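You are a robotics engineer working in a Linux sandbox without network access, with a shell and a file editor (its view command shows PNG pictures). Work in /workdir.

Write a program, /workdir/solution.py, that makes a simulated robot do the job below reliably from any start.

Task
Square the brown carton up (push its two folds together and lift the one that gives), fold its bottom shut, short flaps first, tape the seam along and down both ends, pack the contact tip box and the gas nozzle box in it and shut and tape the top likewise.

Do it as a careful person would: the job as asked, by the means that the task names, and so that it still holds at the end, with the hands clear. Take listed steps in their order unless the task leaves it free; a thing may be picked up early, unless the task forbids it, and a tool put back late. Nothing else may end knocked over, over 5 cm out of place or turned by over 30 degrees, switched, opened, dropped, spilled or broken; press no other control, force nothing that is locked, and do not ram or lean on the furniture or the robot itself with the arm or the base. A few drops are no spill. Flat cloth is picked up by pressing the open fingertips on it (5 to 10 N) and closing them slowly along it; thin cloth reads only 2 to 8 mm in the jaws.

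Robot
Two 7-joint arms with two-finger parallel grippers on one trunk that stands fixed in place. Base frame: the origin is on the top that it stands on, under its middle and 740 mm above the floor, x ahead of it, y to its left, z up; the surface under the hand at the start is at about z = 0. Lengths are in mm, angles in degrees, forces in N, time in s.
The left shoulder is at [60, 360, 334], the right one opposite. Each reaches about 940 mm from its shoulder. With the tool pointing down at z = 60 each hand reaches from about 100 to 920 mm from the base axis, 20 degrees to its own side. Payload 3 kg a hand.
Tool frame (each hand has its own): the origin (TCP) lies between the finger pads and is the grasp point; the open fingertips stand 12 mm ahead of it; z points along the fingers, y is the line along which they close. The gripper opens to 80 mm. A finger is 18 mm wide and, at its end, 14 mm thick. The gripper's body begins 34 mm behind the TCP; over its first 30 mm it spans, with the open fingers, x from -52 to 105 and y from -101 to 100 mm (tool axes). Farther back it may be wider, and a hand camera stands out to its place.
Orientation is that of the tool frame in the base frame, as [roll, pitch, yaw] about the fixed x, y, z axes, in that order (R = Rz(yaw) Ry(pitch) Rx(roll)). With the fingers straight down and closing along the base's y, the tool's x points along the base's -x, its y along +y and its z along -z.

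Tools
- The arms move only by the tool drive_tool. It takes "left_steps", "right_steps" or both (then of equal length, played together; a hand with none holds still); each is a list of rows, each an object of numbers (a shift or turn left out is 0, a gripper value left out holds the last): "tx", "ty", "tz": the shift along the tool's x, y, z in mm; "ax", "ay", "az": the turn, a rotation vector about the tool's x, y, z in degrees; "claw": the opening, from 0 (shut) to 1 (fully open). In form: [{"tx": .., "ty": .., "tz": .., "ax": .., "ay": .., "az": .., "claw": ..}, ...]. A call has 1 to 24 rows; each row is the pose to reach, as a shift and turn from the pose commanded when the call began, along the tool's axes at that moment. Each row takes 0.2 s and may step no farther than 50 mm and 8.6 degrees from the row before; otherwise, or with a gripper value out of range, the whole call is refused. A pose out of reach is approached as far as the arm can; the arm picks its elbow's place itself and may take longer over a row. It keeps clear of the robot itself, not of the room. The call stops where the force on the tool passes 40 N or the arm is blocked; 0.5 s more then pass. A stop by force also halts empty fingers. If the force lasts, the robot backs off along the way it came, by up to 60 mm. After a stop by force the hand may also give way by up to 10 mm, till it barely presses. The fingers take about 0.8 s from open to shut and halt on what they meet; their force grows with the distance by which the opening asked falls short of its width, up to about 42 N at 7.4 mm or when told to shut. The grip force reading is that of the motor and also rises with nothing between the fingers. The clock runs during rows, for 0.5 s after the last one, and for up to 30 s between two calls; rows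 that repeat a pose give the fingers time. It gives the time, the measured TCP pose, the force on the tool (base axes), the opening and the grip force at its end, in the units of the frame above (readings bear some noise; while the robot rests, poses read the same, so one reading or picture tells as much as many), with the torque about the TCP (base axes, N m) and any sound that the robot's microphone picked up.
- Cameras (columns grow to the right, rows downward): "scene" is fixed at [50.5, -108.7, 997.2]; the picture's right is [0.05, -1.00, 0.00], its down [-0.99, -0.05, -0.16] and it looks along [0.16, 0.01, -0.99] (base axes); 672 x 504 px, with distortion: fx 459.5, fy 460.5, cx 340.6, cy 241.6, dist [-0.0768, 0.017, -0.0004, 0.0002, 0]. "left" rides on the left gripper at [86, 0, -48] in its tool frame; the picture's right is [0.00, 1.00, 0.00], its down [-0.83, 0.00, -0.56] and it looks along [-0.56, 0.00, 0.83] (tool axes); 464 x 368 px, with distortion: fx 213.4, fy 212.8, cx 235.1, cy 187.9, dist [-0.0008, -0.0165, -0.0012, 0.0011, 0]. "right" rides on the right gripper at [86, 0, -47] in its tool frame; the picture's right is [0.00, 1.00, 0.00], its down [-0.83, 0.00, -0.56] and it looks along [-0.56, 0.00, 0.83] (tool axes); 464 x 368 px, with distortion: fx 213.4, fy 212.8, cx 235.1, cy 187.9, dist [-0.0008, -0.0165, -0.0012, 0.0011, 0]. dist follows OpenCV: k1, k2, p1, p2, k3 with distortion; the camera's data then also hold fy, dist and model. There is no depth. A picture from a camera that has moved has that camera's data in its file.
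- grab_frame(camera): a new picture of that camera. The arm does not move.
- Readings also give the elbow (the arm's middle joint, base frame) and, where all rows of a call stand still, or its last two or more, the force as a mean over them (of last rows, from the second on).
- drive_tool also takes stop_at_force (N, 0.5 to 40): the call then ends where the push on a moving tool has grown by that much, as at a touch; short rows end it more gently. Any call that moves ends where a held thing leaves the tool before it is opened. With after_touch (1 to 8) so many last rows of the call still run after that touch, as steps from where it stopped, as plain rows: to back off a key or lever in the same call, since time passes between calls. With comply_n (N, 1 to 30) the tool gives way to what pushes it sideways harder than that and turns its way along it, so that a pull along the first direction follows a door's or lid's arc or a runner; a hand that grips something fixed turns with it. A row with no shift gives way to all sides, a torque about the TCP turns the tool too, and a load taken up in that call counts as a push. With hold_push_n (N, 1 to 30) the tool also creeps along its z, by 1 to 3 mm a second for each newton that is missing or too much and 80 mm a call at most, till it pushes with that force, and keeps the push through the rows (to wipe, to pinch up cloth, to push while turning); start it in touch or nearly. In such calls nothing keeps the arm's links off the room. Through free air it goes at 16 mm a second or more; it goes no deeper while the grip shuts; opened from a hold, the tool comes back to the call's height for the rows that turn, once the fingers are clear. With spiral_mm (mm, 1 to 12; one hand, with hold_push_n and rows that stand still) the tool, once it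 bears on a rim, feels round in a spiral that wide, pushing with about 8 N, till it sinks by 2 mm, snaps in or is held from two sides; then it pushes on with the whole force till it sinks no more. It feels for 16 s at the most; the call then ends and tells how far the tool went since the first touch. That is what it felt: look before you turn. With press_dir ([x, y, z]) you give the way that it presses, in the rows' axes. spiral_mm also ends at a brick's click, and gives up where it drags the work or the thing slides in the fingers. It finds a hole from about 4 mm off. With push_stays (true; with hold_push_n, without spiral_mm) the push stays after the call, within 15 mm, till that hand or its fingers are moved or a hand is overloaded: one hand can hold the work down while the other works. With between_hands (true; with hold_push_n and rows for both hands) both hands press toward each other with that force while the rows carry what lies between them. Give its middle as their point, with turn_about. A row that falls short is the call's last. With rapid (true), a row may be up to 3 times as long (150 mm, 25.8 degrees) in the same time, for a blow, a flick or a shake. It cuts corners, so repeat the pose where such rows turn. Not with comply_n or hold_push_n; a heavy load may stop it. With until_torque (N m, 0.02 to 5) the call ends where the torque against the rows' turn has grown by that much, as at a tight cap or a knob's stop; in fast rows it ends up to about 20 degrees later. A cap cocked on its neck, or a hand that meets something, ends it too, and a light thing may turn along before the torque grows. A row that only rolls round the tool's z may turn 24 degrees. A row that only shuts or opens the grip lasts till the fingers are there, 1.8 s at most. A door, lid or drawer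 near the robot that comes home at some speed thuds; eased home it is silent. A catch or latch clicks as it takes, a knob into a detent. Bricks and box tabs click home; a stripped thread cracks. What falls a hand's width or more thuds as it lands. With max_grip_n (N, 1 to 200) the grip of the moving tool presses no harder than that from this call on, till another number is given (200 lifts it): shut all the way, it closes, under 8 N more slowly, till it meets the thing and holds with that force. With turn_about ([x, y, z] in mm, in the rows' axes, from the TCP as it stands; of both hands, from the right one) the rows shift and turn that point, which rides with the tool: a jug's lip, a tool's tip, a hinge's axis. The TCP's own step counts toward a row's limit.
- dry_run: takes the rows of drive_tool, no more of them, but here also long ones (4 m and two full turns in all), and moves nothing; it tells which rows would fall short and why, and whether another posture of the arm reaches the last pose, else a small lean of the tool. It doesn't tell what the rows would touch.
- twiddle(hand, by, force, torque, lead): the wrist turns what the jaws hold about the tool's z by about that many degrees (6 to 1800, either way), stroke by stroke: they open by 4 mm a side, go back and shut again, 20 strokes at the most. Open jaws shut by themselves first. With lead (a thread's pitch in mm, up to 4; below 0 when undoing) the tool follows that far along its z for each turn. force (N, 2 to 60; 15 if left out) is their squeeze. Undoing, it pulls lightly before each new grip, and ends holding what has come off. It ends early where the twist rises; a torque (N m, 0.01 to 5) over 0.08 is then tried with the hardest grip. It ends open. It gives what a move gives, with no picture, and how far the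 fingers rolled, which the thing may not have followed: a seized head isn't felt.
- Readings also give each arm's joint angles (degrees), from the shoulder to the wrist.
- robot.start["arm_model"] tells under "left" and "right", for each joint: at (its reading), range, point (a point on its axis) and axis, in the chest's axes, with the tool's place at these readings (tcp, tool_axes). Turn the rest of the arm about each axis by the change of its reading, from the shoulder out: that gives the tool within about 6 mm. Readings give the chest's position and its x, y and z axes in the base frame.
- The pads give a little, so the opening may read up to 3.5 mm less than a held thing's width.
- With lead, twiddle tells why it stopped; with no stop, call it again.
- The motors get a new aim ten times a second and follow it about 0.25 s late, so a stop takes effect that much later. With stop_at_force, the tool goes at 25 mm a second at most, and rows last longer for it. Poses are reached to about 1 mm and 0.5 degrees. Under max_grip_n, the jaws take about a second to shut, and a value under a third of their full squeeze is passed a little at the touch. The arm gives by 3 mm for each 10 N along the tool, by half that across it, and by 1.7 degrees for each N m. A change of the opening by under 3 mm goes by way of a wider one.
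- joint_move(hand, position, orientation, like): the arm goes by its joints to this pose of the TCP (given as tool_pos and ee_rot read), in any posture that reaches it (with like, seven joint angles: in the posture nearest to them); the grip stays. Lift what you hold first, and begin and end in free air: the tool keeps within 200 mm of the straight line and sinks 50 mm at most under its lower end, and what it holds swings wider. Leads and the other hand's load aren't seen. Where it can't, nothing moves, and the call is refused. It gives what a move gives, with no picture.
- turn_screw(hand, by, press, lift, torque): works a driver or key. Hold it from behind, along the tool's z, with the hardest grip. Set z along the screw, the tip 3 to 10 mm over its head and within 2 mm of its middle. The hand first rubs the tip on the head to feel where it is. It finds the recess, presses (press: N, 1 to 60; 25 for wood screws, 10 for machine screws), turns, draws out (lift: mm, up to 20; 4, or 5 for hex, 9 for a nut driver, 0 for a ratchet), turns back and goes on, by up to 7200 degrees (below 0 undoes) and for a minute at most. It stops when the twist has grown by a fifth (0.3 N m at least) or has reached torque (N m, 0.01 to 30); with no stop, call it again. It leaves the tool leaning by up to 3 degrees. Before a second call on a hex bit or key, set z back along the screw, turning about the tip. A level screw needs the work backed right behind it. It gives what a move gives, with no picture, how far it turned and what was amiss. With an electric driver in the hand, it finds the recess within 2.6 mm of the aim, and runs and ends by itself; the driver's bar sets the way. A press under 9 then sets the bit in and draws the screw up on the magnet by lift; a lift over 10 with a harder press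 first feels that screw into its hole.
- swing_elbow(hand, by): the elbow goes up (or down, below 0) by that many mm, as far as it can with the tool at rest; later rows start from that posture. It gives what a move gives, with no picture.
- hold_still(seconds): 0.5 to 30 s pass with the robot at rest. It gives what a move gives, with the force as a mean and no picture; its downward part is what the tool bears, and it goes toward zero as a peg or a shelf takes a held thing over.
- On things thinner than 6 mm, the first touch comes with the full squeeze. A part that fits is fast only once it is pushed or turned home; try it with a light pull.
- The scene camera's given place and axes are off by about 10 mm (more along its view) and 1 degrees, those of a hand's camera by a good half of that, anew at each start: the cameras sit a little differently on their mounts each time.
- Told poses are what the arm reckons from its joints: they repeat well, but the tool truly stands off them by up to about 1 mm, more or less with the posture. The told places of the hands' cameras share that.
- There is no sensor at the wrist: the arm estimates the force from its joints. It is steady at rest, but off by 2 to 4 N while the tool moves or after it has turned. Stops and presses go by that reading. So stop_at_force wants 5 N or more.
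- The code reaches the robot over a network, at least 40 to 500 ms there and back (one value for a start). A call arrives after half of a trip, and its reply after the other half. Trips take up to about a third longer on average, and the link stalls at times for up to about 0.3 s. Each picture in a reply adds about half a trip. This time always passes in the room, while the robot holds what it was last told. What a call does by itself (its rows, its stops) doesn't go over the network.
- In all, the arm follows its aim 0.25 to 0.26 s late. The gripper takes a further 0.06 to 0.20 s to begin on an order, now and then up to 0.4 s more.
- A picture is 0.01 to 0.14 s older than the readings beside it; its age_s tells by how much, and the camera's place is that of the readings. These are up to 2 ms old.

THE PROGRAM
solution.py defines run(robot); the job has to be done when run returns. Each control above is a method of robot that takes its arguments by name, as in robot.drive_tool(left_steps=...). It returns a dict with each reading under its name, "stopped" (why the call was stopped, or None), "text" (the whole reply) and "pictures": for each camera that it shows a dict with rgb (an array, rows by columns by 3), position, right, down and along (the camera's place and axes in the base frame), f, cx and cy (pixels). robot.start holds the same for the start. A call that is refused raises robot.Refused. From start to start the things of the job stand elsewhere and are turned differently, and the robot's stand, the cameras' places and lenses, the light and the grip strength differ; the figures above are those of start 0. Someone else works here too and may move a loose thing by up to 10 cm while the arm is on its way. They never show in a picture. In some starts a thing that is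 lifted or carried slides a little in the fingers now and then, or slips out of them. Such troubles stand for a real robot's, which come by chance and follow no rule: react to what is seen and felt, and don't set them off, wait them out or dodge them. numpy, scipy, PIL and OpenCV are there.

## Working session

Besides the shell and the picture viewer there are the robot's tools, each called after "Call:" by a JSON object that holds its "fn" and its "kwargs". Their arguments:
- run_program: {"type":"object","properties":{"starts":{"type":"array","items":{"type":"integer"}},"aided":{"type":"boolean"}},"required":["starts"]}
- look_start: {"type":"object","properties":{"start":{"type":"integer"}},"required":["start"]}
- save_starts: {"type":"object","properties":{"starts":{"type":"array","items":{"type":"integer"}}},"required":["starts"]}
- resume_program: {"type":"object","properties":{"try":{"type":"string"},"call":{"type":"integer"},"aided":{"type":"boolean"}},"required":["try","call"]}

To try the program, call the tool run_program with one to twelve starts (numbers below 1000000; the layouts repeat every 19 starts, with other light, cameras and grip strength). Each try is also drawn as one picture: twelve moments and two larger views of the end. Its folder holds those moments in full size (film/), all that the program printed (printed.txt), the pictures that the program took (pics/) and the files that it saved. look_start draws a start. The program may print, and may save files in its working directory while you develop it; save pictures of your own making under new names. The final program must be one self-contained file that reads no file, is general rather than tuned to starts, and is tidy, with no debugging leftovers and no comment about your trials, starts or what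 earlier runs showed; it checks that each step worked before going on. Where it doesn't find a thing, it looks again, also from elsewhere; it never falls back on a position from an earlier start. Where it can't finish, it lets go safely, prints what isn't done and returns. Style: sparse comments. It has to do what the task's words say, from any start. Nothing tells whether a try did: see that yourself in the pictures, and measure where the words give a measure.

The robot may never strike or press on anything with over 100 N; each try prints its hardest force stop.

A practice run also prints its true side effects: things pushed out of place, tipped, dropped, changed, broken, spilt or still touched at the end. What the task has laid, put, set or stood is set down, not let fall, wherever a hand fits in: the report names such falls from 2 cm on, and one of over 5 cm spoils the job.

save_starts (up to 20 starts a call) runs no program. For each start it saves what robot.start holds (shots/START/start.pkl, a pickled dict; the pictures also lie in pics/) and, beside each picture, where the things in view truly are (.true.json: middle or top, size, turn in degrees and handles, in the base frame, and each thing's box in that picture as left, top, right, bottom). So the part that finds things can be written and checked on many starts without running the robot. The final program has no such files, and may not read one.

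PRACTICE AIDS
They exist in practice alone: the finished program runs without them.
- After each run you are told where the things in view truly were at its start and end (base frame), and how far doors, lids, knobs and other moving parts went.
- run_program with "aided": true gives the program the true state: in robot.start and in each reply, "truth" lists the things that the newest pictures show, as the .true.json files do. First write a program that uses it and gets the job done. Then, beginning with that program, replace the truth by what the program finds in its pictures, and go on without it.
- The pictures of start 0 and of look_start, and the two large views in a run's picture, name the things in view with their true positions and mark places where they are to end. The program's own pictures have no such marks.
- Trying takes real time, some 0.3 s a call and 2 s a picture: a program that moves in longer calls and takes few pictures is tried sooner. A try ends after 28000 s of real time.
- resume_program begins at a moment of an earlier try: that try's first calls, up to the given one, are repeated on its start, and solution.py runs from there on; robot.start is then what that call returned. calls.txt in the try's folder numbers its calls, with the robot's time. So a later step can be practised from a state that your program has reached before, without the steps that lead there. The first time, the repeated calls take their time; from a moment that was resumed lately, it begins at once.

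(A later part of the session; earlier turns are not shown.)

View /workdir/v/a.png

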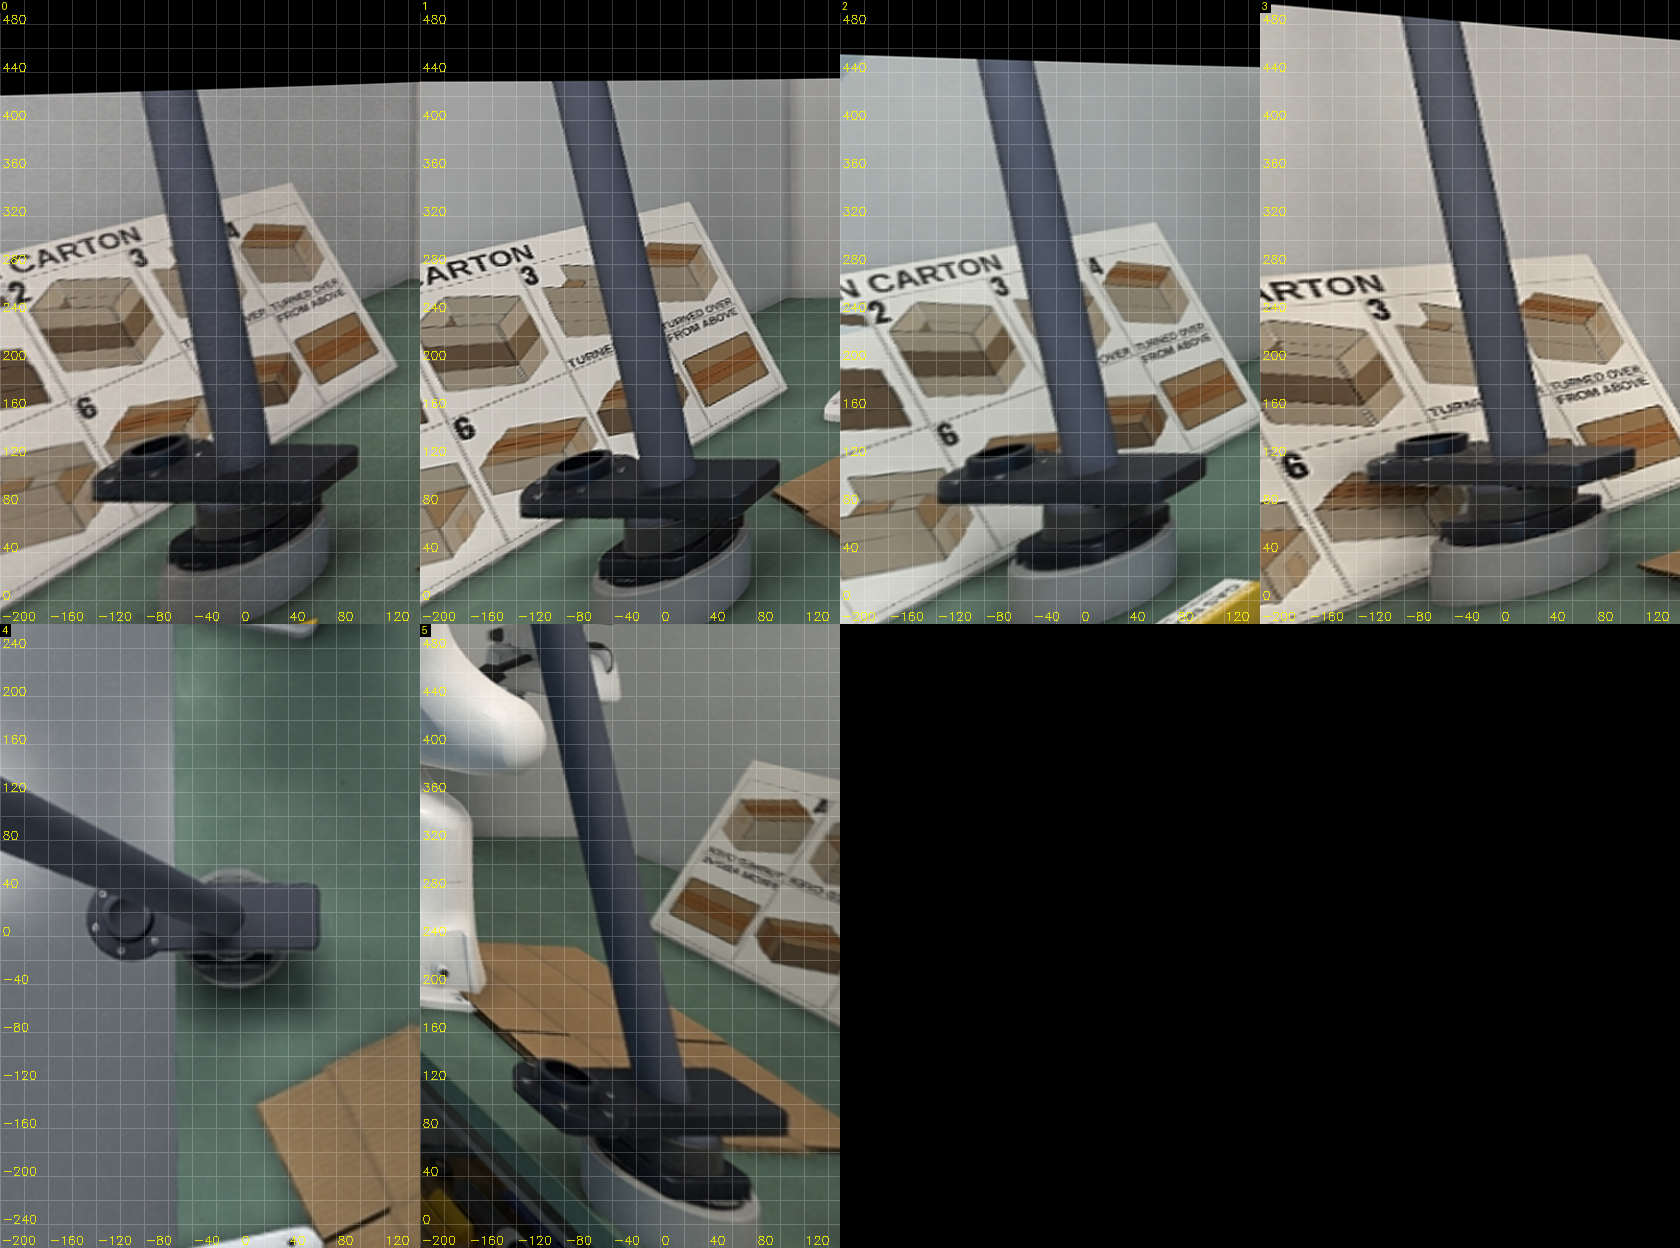

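```bash
cd /workdir; ls; wc -l src/*.py tools/*.py
```

```text
exp
pics
runs
shots
solution.py
src
start0
tools
v
  221 src/a_motion.py
  246 src/b_arms.py
   47 src/d_eyes.py
  422 src/e_job.py
    8 tools/chk.py
  185 tools/dev.py
   70 tools/kin.py
   14 tools/last.py
   11 tools/layouts.py
   14 tools/lib0.py
   88 tools/lib1.py
   16 tools/mont.py
   45 tools/plan.py
   47 tools/rob.py
   27 tools/vis0.py
 1461 total
```

```bash
cd /workdir; cat src/a_motion.py src/b_arms.py
```

```text
import numpy as np
import cv2
from scipy.optimize import least_squares
from scipy.spatial.transform import Rotation

inv = np.linalg.inv
ARMS = ('left', 'right')
SIDE = {'left': 1, 'right': -1}
OTHER = {'left': 'right', 'right': 'left'}


class Trouble(Exception):
    pass


# ---------------------------------------------------------------- poses

def tr(x=0, y=0, z=0):
    T = np.eye(4)
    T[:3, 3] = x if np.ndim(x) else (x, y, z)
    return T


def rot(vec):
    T = np.eye(4)
    T[:3, :3] = Rotation.from_rotvec(vec, degrees=True).as_matrix()
    return T


def rx(a):
    return rot([a, 0, 0])


def ry(a):
    return rot([0, a, 0])


def rz(a):
    return rot([0, 0, a])


def sin(a):
    return np.sin(np.radians(a))


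def cos(a):
    return np.cos(np.radians(a))


def wrap(a, period=360):
    return (a + period / 2) % period - period / 2


def heading(T):
    return np.degrees(np.arctan2(T[1, 0], T[0, 0]))


def place(x, y, yaw):
    return tr(x, y, 0) @ rz(yaw)


def carry(T, points):
    return np.asarray(points, float) @ T[:3, :3].T + T[:3, 3]


def down(p, yaw, tilt=0, at=(0, 0, 0)):
    """Fingers down, camera facing yaw, hand leaning that way by tilt, tool point `at` on p."""
    return tr(p) @ rz(yaw) @ ry(180 + tilt) @ tr(-np.array(at, float))


def turn_of(T):
    return Rotation.from_matrix(T[:3, :3]).as_rotvec(degrees=True)


def gap(A, B):
    return np.linalg.norm(A[:3, 3] - B[:3, 3]), np.linalg.norm(turn_of(inv(A) @ B))


def mix(A, B, s):
    T = A @ rot(turn_of(inv(A) @ B) * s)
    T[:3, 3] = A[:3, 3] + (B[:3, 3] - A[:3, 3]) * s
    return T


def listed(w):
    return w if isinstance(w, list) else [w]


def rows_of(ways, step, turn):
    """Cuts the arms' waypoint lists into synchronous rows; the first waypoint is left out."""
    n = max(map(len, ways.values()))
    ways = {a: w + w[-1:] * (n - len(w)) for a, w in ways.items()}
    rows = {a: [] for a in ways}
    for i in range(n - 1):
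        gaps = [gap(w[i], w[i + 1]) for w in ways.values()]
        m = 1 + int(max(max(d / step, t / turn) for d, t in gaps) - 1e-6)
        for a, w in ways.items():
            rows[a] += [mix(w[i], w[i + 1], k / m) for k in range(1, m + 1)]
    return rows


# ---------------------------------------------------------------- kinematics

LOW = np.array([-164, -99, -164, 6, -164, -33, -209.])
HIGH = np.array([164, 99, 164, 174, 164, 179, 119.])
REST = np.array([-5, -15, 0, 125, 0, 70, -5.])
LINKS = ((0, 334, 0), (0, 0, -1), (0, 316, 1), (82.5, 0, 1), (-82.5, 384, -1), (0, 0, 1), (88, 0, 1))
FLANGE = tr(0, 0, 207) @ rz(180)


def shoulder(arm):
    return np.array([60, 360 * SIDE[arm], 334.])


def senses(arm):
    m = -SIDE[arm]
    return np.array([m, 1, m, -1, m, -1, m])


def frames(arm, Q):
    """The seven joint frames and the tool frame, for any stack of joint readings."""
    q = np.radians(Q) * senses(arm) + [0, 0, 0, 0, 0, np.pi, 0]
    T, out = tr(60, 360 * SIDE[arm], 0), []
    for i, (a, d, sa) in enumerate(LINKS):
        c, s, ca = np.cos(q[..., i]), np.sin(q[..., i]), 1 - abs(sa)
        A = np.zeros(q.shape[:-1] + (4, 4))
        A[..., 0, 0], A[..., 0, 1], A[..., 0, 3] = c, -s, a
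        A[..., 1, 0], A[..., 1, 1], A[..., 1, 2], A[..., 1, 3] = s * ca, c * ca, -sa, -d * sa
        A[..., 2, 0], A[..., 2, 1], A[..., 2, 2], A[..., 2, 3] = s * sa, c * sa, ca, d * ca
        A[..., 3, 3] = 1
        T = T @ A
        out.append(T)
    return np.stack(out + [T @ FLANGE], -3)


def postures(arm, T, step=6):
    """All joint solutions for a tool pose, sampled over the last joint."""
    m = -SIDE[arm]
    t = np.radians(np.arange(LOW[6] + 3, HIGH[6], step) * m)
    z7 = T[:3, 2]
    x6 = np.outer(np.sin(t), T[:3, 1]) - np.outer(np.cos(t), T[:3, 0])
    D = shoulder(arm) - (T[:3, 3] - 207 * z7 - 88 * x6)
    upper, fore = np.hypot(316, 82.5), np.hypot(384, 82.5)
    out = []
    with np.errstate(invalid='ignore', divide='ignore'):
        inner = np.arccos((upper ** 2 + fore ** 2 - (D * D).sum(1)) / (2 * upper * fore))
        q4 = np.pi + np.arctan2(82.5, 316) + np.arctan2(82.5, 384) - inner
        c4, s4 = np.cos(q4)[:, None], np.sin(q4)[:, None]
        u, w = 82.5 - 82.5 * c4 + 316 * s4, 384 + 316 * c4 + 82.5 * s4
        dx, dy = (D * x6).sum(1), -D @ z7
        for wrist in (1, -1):
            q6 = np.arctan2(dx, dy) + wrist * np.arccos(-w[:, 0] / np.hypot(dx, dy))
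            c6, s6 = np.cos(q6)[:, None], np.sin(q6)[:, None]
            z5, x5 = s6 * x6 - c6 * z7, c6 * x6 + s6 * z7
            x4 = (D + w * z5) / u
            q5 = np.arctan2(-(x4 * np.cross(z5, x5)).sum(1), (x4 * x5).sum(1))
            z3, x3 = c4 * z5 - s4 * x4, c4 * x4 + s4 * z5
            for lean in (1, -1):
                q1 = np.arctan2(lean * z3[:, 1], lean * z3[:, 0])
                q2 = lean * np.arccos(np.clip(z3[:, 2], -1, 1))
                z2 = np.stack([-np.sin(q1), np.cos(q1), 0 * q1], 1)
                q3 = np.arctan2((x3 * z2).sum(1), (x3 * np.cross(z2, z3)).sum(1))
                j6 = (1.5 * np.pi - q6) % (2 * np.pi) - np.pi / 2
                out.append(np.degrees(np.stack([q1 * m, q2, q3 * m, q4, q5 * m, j6, t * m], 1)))
    Q = np.concatenate(out)
    return Q[((Q >= LOW) & (Q <= HIGH)).all(1)]


def track(arm, Q, path):
    """How the joints follow a tool path from each posture in Q: (postures, rows, 7)."""
    Q, out = np.array(Q, float, ndmin=2), []
    for T in path:
        for _ in range(2):
            F = frames(arm, Q)
            axes = F[:, :7, :3, 2] * senses(arm)[:, None]
            Jt = np.concatenate([np.cross(axes, F[:, 7:, :3, 3] - F[:, :7, :3, 3]) / 1000, axes], -1)
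            miss = Rotation.from_matrix(T[:3, :3] @ np.swapaxes(F[:, 7, :3, :3], 1, 2)).as_rotvec()
            e = np.c_[(T[:3, 3] - F[:, 7, :3, 3]) / 1000, miss]
            step = Jt @ np.linalg.solve(np.swapaxes(Jt, 1, 2) @ Jt + 1e-5 * np.eye(6), e[..., None])
            Q = Q + np.degrees(step[..., 0])
        out.append(Q)
    return np.stack(out, 1)


def leeway(Q):
    return np.minimum(Q - LOW, HIGH - Q).min(-1)


# Spheres on the links: frame, centre, radius. From WRIST on they ride with the tool; from HAND on they are the gripper.
BALLS = np.array(
    [(2, 0, 0, -230, 62), (2, 0, 0, -160, 62), (2, 0, 0, -90, 62), (2, 30, 20, -30, 62), (3, 0, 0, -40, 60),
     (3, 0, 0, 40, 60), (3, -60, 60, 10, 60), (4, 0, 0, -280, 60), (4, 0, 10, -220, 58), (4, 0, 55, -165, 40),
     (4, 0, 80, -110, 36), (4, 0, 90, -55, 38), (4, 0, 75, 0, 52), (5, 0, 0, 0, 52), (5, 45, 0, 5, 50),
     (6, 0, 0, -36, 48), (6, 0, 0, 10, 50), (6, 0, 0, 60, 46), (7, 0, 0, -112, 42), (7, -58, 0, -124, 30)]
    + [(7, 0, y, -62, 31) for y in (-72, -36, 0, 36, 72)]
    + [(7, -38, 0, -62, 21), (7, 90, 0, -58, 20), (7, 55, 0, -84, 14), (7, 0, 47, -6, 18), (7, 0, -47, -6, 18)], float)
WRIST, HAND = 15, 18


def balls(arm, Q, load=()):
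    B = np.vstack([BALLS] + [(7, *b) for b in load])
    F = frames(arm, Q)[..., B[:, 0].astype(int), :3, :]
    return np.einsum('...ij,...j->...i', F, np.c_[B[:, 1:4], np.ones(len(B))]), B[:, 4]


def to_segment(C, a, b):
    a = np.array(a, float)
    d = np.array(b) - a
    t = np.clip((C - a) @ d / (d @ d + 1e-9), 0, 1)
    return np.linalg.norm(C - a - t[..., None] * d, axis=-1)


def to_box(C, T, half):
    q = np.abs((C - T[:3, 3]) @ T[:3, :3]) - half
    return np.linalg.norm(np.maximum(q, 0), axis=-1) + np.minimum(q.max(-1), 0)


def apart(C, R, D, S):
    """Least distance between two sets of spheres."""
    d2 = (C * C).sum(-1)[..., :, None] + (D * D).sum(-1)[..., None, :] - 2 * C @ np.swapaxes(D, -1, -2)
    return (np.sqrt(np.maximum(d2, 0)) - R[:, None] - S).min((-1, -2))
# ---------------------------------------------------------------- moving

class Arms:
    """Plans and makes the moves. `room` and `things` are the boxes to keep clear of."""

    def __init__(self, robot):
        self.robot, self.now = robot, robot.start
        self.aim = {a: self.pose(a) for a in ARMS}
        self.load = {a: [] for a in ARMS}
        self.room, self.things = {}, {}
        self.bounds = np.array([[-300, -700], [740, 700.]])
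        self.rng = np.random.default_rng(0)

    def pose(self, arm):
        T = tr(self.now[arm + '_tool_pos'])
        T[:3, :3] = Rotation.from_euler('xyz', self.now[arm + '_ee_rot'], degrees=True).as_matrix()
        return T

    def joints(self, arm):
        return np.array(self.now[arm + '_joint angles'], float)

    def force(self, arm):
        return np.array(self.now[arm + '_ft_force'], float)

    def width(self, arm):
        return self.now[arm + '_grip_width']

    def lag(self, arm):
        """How far the tool is held back from its aim (base axes)."""
        return self.pose(arm)[:3, 3] - self.aim[arm][:3, 3]

    def clearance(self, arm, Q, working=False, other=True):
        """Least distance to everything else; a working hand may touch the table and the things."""
        C, R = balls(arm, Q, self.load[arm])
        n = HAND if working else len(R)
        sh, across = shoulder(arm), shoulder(OTHER[arm])
        d = np.minimum(to_segment(C, across * [1, 1, 0], across) - 85, to_segment(C, (0, 0, 0), (0, 0, 100)) - 50)
        d = np.minimum(d, to_segment(C, (0, 0, 100), (-250, 0, 1000)) - 25)
        d = np.minimum(d, np.minimum(C[..., :2] - self.bounds[0], self.bounds[1] - C[..., :2]).min(-1))
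        for box in self.room.values():
            d = np.minimum(d, to_box(C, *box))
        d[..., 9:] = np.minimum(d[..., 9:], to_segment(C[..., 9:, :], sh * [1, 1, 0], sh) - 70)
        d[..., :n] = np.minimum(d[..., :n], C[..., :n, 2])
        for box in sum(self.things.values(), []):
            d[..., :n] = np.minimum(d[..., :n], to_box(C[..., :n, :], *box))
        d = np.minimum((d - R).min(-1), apart(C[..., 13:, :], R[13:], C[..., :3, :], R[:3]))
        if other:
            d = np.minimum(d, apart(C, R, *balls(OTHER[arm], self.joints(OTHER[arm]), self.load[OTHER[arm]])))
        return d

    def merit(self, arm, P, other):
        """Worst of joint leeway (degrees) and clearance (in 2 mm) along tracked paths."""
        jump = np.abs(np.diff(P, axis=1, prepend=P[:, :1])).max((1, 2))
        return np.minimum(np.minimum(leeway(P).min(1), 35 - jump), self.clearance(arm, P, True, other).min(1) / 2)

    def options(self, arm, path, other):
        """Joint paths along a tool path, the best first."""
        Q = postures(arm, path[0])
        if len(Q):
            Q = Q[(leeway(Q) > 1) & (self.clearance(arm, Q, True, other) > -20)]
        q = self.joints(arm)
        d, t = gap(self.aim[arm], path[0])
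        if d < 400 and t < 120:
            lead = track(arm, q, rows_of({arm: [self.aim[arm], path[0]]}, 30, 8)[arm])
            if leeway(lead).min() > 1:
                Q = np.vstack([Q, lead[:, -1]])
        if not len(Q):
            return np.zeros(0), np.zeros((0, len(path), 7))
        P = track(arm, Q, path)
        miss = np.abs(frames(arm, P)[..., 7, :3, 3] - np.array(path)[:, :3, 3]).max((1, 2))
        merit = np.where(miss < 3, self.merit(arm, P, other), -50)
        value = np.minimum(merit, 12 + merit / 10) - np.abs(P[:, 0] - q).max(1) / 90
        order = np.argsort(-value)[:40]
        return value[order] + 1, P[order]

    def choose(self, ways):
        """The postures from which the arms can best follow these ways together, and their worth."""
        rows = rows_of({a: w[:1] + w for a, w in ways.items()}, 30, 9)
        found = {a: self.options(a, rows[a], len(ways) == 1) for a in ways}
        if not all(len(v) for v, _ in found.values()):
            return -99, None
        if len(ways) == 1:
            (arm, (value, P)), = found.items()
            return value[0], {arm: P[0]}
        (lv, LP), (rv, RP) = found['left'], found['right']
        (LC, LR), (RC, RR) = balls('left', LP, self.load['left']), balls('right', RP, self.load['right'])
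        best = (-99, 0, 0)
        for i in range(len(lv)):
            if lv[i] + 3 < best[0]:
                break
            room = np.minimum(apart(LC[i, :, :WRIST], LR[:WRIST], RC, RR),
                              apart(LC[i], LR, RC[:, :, :WRIST], RR[:WRIST])).min(1) / 2
            value = np.minimum(np.minimum(rv, lv[i]), room) + (np.minimum(rv, 14) + min(lv[i], 14)) / 10
            best = max(best, (value.max(), i, value.argmax()))
        return best[0] - 1, {'left': LP[best[1]], 'right': RP[best[2]]}

    def free(self, arm, A, B, ends):
        """What share of each straight joint move from A to B stays clear; less is asked near the two ends."""
        A, B = np.broadcast_arrays(np.array(A, ndmin=2), np.array(B, ndmin=2))
        n = int(np.abs(A - B).max() / 5) + 1
        share, live = np.zeros(len(A)), np.arange(len(A))
        for first in range(1, n + 1, 4):
            s = np.arange(first, min(first + 4, n + 1)) / n
            L = A[live, None] + (B - A)[live, None] * s[:, None]
            need = np.full(L.shape[:2], 30.)
            for q, have in ends:
                need = np.minimum(need, have - 3 + np.abs(L - q).max(-1) / 3)
            count = np.cumprod(self.clearance(arm, L) >= need, 1).sum(1)
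            share[live] = (first - 1 + count) / n
            live = live[count == len(s)]
            if not len(live):
                break
        return share

    def route(self, arm, goal):
        """Joint waypoints to the goal, from two random trees that grow toward each other."""
        start = self.joints(arm)
        ends = [(q, self.clearance(arm, q)) for q in (start, goal)]
        if self.free(arm, start, goal, ends)[0] == 1:
            return [start, goal]
        weight = np.array([1, 1.5, 1, 1.5, .5, .5, .3])
        trees = [[[start]], [[goal]]]
        for spread in (20, 30, 30, 40, 40, 50, 50, 60, 60, 70, 70, 70):
            for tree in trees:
                roots = [tree[i * (i % 4 > 0)] for i in self.rng.integers(len(tree), size=120)]
                A = np.array([r[-1] for r in roots])
                B = A + (REST - A) * self.rng.uniform(-1, 1, (len(A), 1)).clip(0) * [.6, 1, 1, 1, 1, 1, .2]
                B = np.clip(B + self.rng.uniform(-1, 1, A.shape) * spread / weight.clip(.6), LOW + 8, HIGH - 8)
                share = self.free(arm, A, B, ends)
                tree += [r + [a + (b - a) * s] for r, a, b, s in zip(roots, A, B, share) if s > .3]
            tips = [np.array([r[-1] for r in tree]) for tree in trees]
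            cost = [np.array([np.linalg.norm(np.diff(r, axis=0) * weight, axis=1).sum() for r in t]) for t in trees]
            total = (cost[0][:, None] + cost[1]) * 15 / spread
            total += np.linalg.norm((tips[0][:, None] - tips[1]) * weight, axis=-1)
            total *= self.rng.uniform(1, 1 + spread / 50, total.shape)
            I, J = np.unravel_index(np.argsort(total, axis=None)[:300], total.shape)
            ok = self.free(arm, tips[0][I], tips[1][J], ends) == 1
            if ok.any():
                way, short = trees[0][I[ok.argmax()]] + trees[1][J[ok.argmax()]][::-1], [start]
                while len(way) > 1:
                    seen = self.free(arm, way[0], way[1:], ends) == 1
                    way = way[1 + max(np.flatnonzero(seen), default=0):]
                    short.append(way[0])
                return short
        return None

    def swing(self, arm, A, B):
        """One straight joint move, in pieces if the robot will not take it whole; False if it ends elsewhere."""
        span = np.abs(B - A).max()
        P = frames(arm, A + (B - A) * np.linspace(0, 1, 12)[:, None])[:, 7]
        p = P[:, :3, 3]
        if to_segment(p, p[0], p[-1]).max() < 150 and min(p[0, 2], p[-1, 2]) - p[:, 2].min() < 35:
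            angles = Rotation.from_matrix(P[-1, :3, :3]).as_euler('xyz', degrees=True)
            try:
                self.now = self.robot.joint_move(hand=arm, position=p[-1].tolist(), orientation=angles.tolist(),
                                                 like=B.tolist())
                self.aim[arm] = P[-1] if gap(P[-1], self.pose(arm))[0] < 4 else self.pose(arm)
                span = 0
            except self.robot.Refused:
                if span < 30:
                    self.drive(**{arm: list(P[2::3])})
                    span = 0
        if span:
            return self.swing(arm, A, (A + B) / 2) and self.swing(arm, self.joints(arm), B)
        if self.now['stopped']:
            raise Trouble(f'the {arm} arm ran into something')
        return np.abs(self.joints(arm) - B).max() < 15

    def reach(self, arm, goal):
        """Takes the arm to a posture through free air."""
        for _ in range(4):
            if np.abs(self.joints(arm) - goal).max() < 1:
                return True
            way = self.route(arm, goal)
            if way is None:
                return False
            if all(self.swing(arm, self.joints(arm), B) for B in way[1:]):
                return True
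        return False

    def enter(self, goals):
        """Takes the arms to these postures, the one with more room first."""
        for arm in sorted(goals, key=lambda a: -self.clearance(a, goals[a])):
            other = OTHER[arm]
            blocked = self.clearance(arm, goals[arm]) < min(20, self.clearance(arm, goals[arm], other=False))
            if blocked and np.abs(self.joints(other) - goals.get(other, REST)).max() > 15 or not self.reach(arm, goals[arm]):
                if not (self.reach(other, REST) and self.reach(arm, goals[arm]) and self.reach(other, goals.get(other, REST))):
                    raise Trouble(f'no free way for the {arm} arm')

    def select(self, write, variants, enough=11):
        """The variant of a script that the arms follow best, its worth and their joint paths.

        A script is a list of stages, each the arguments of a drive or a check to call; the first gives the start."""
        found = [(None, -99, None)]
        for variant in variants:
            script = write(*variant)
            ways = {a: [script[0][a]] for a in ARMS if a in script[0]}
            for stage in script[1:]:
                if not callable(stage):
                    parts = {a: listed(stage.get(a, w[-1])) for a, w in ways.items()}
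                    for a, part in parts.items():
                        ways[a] += part + part[-1:] * (max(map(len, parts.values())) - len(part))
            found.append((variant, *self.choose(ways)))
            if found[-1][1] > enough:
                break
        return max(found, key=lambda f: f[1])

    def perform(self, write, variants, enough=11):
        """Plays the best variant, written anew after each check; None if a check or a drive fails."""
        variant, worth, plan = self.select(write, variants, enough)
        if worth < -1:
            raise Trouble('the arms cannot follow the planned move')
        script = write(*variant)
        if 'claw' in script[0]:
            self.drive(claw=script[0]['claw'], **{a: self.aim[a] for a in plan})
        self.enter({a: P[0] for a, P in plan.items()})
        for i in range(1, len(script)):
            if not (script[i]() if callable(script[i]) else self.drive(**script[i])):
                return None
            if callable(script[i]):
                script = write(*variant)
        return variant

    def drive(self, step=40, turn=8, claw=None, dwell=0, **more):
        """Drives left= and/or right= through their waypoints; False if stopped on the way."""
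        ways = {a: more.pop(a) for a in ARMS if a in more}
        rows = rows_of({a: [self.aim[a]] + listed(w) for a, w in ways.items()}, step, turn)
        rows = {a: r + r[-1:] * dwell for a, r in rows.items()}
        for i in range(0, max(map(len, rows.values())), 24):
            steps = {}
            for a, r in rows.items():
                moves = [inv(self.aim[a]) @ T for T in r[i:i + 24]]
                grip = {} if claw is None else {'claw': (claw[a] if isinstance(claw, dict) else claw) / 80}
                steps[a + '_steps'] = [dict(zip(('tx', 'ty', 'tz', 'ax', 'ay', 'az'),
                                                np.r_[D[:3, 3], turn_of(D)].tolist()), **grip) for D in moves]
            self.now = self.robot.drive_tool(**steps, **more)
            for a, r in rows.items():
                self.aim[a] = r[i:i + 24][-1]
            if self.now['stopped'] or any(gap(self.pose(a), self.aim[a])[0] > 20 for a in rows):
                self.aim.update({a: self.pose(a) for a in rows})
                return 'stop_at_force' in more
        return True

    def grip(self, arm, width, **more):
        self.drive(claw=width, **{arm: self.aim[arm]}, **more)
        return self.width(arm)
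```

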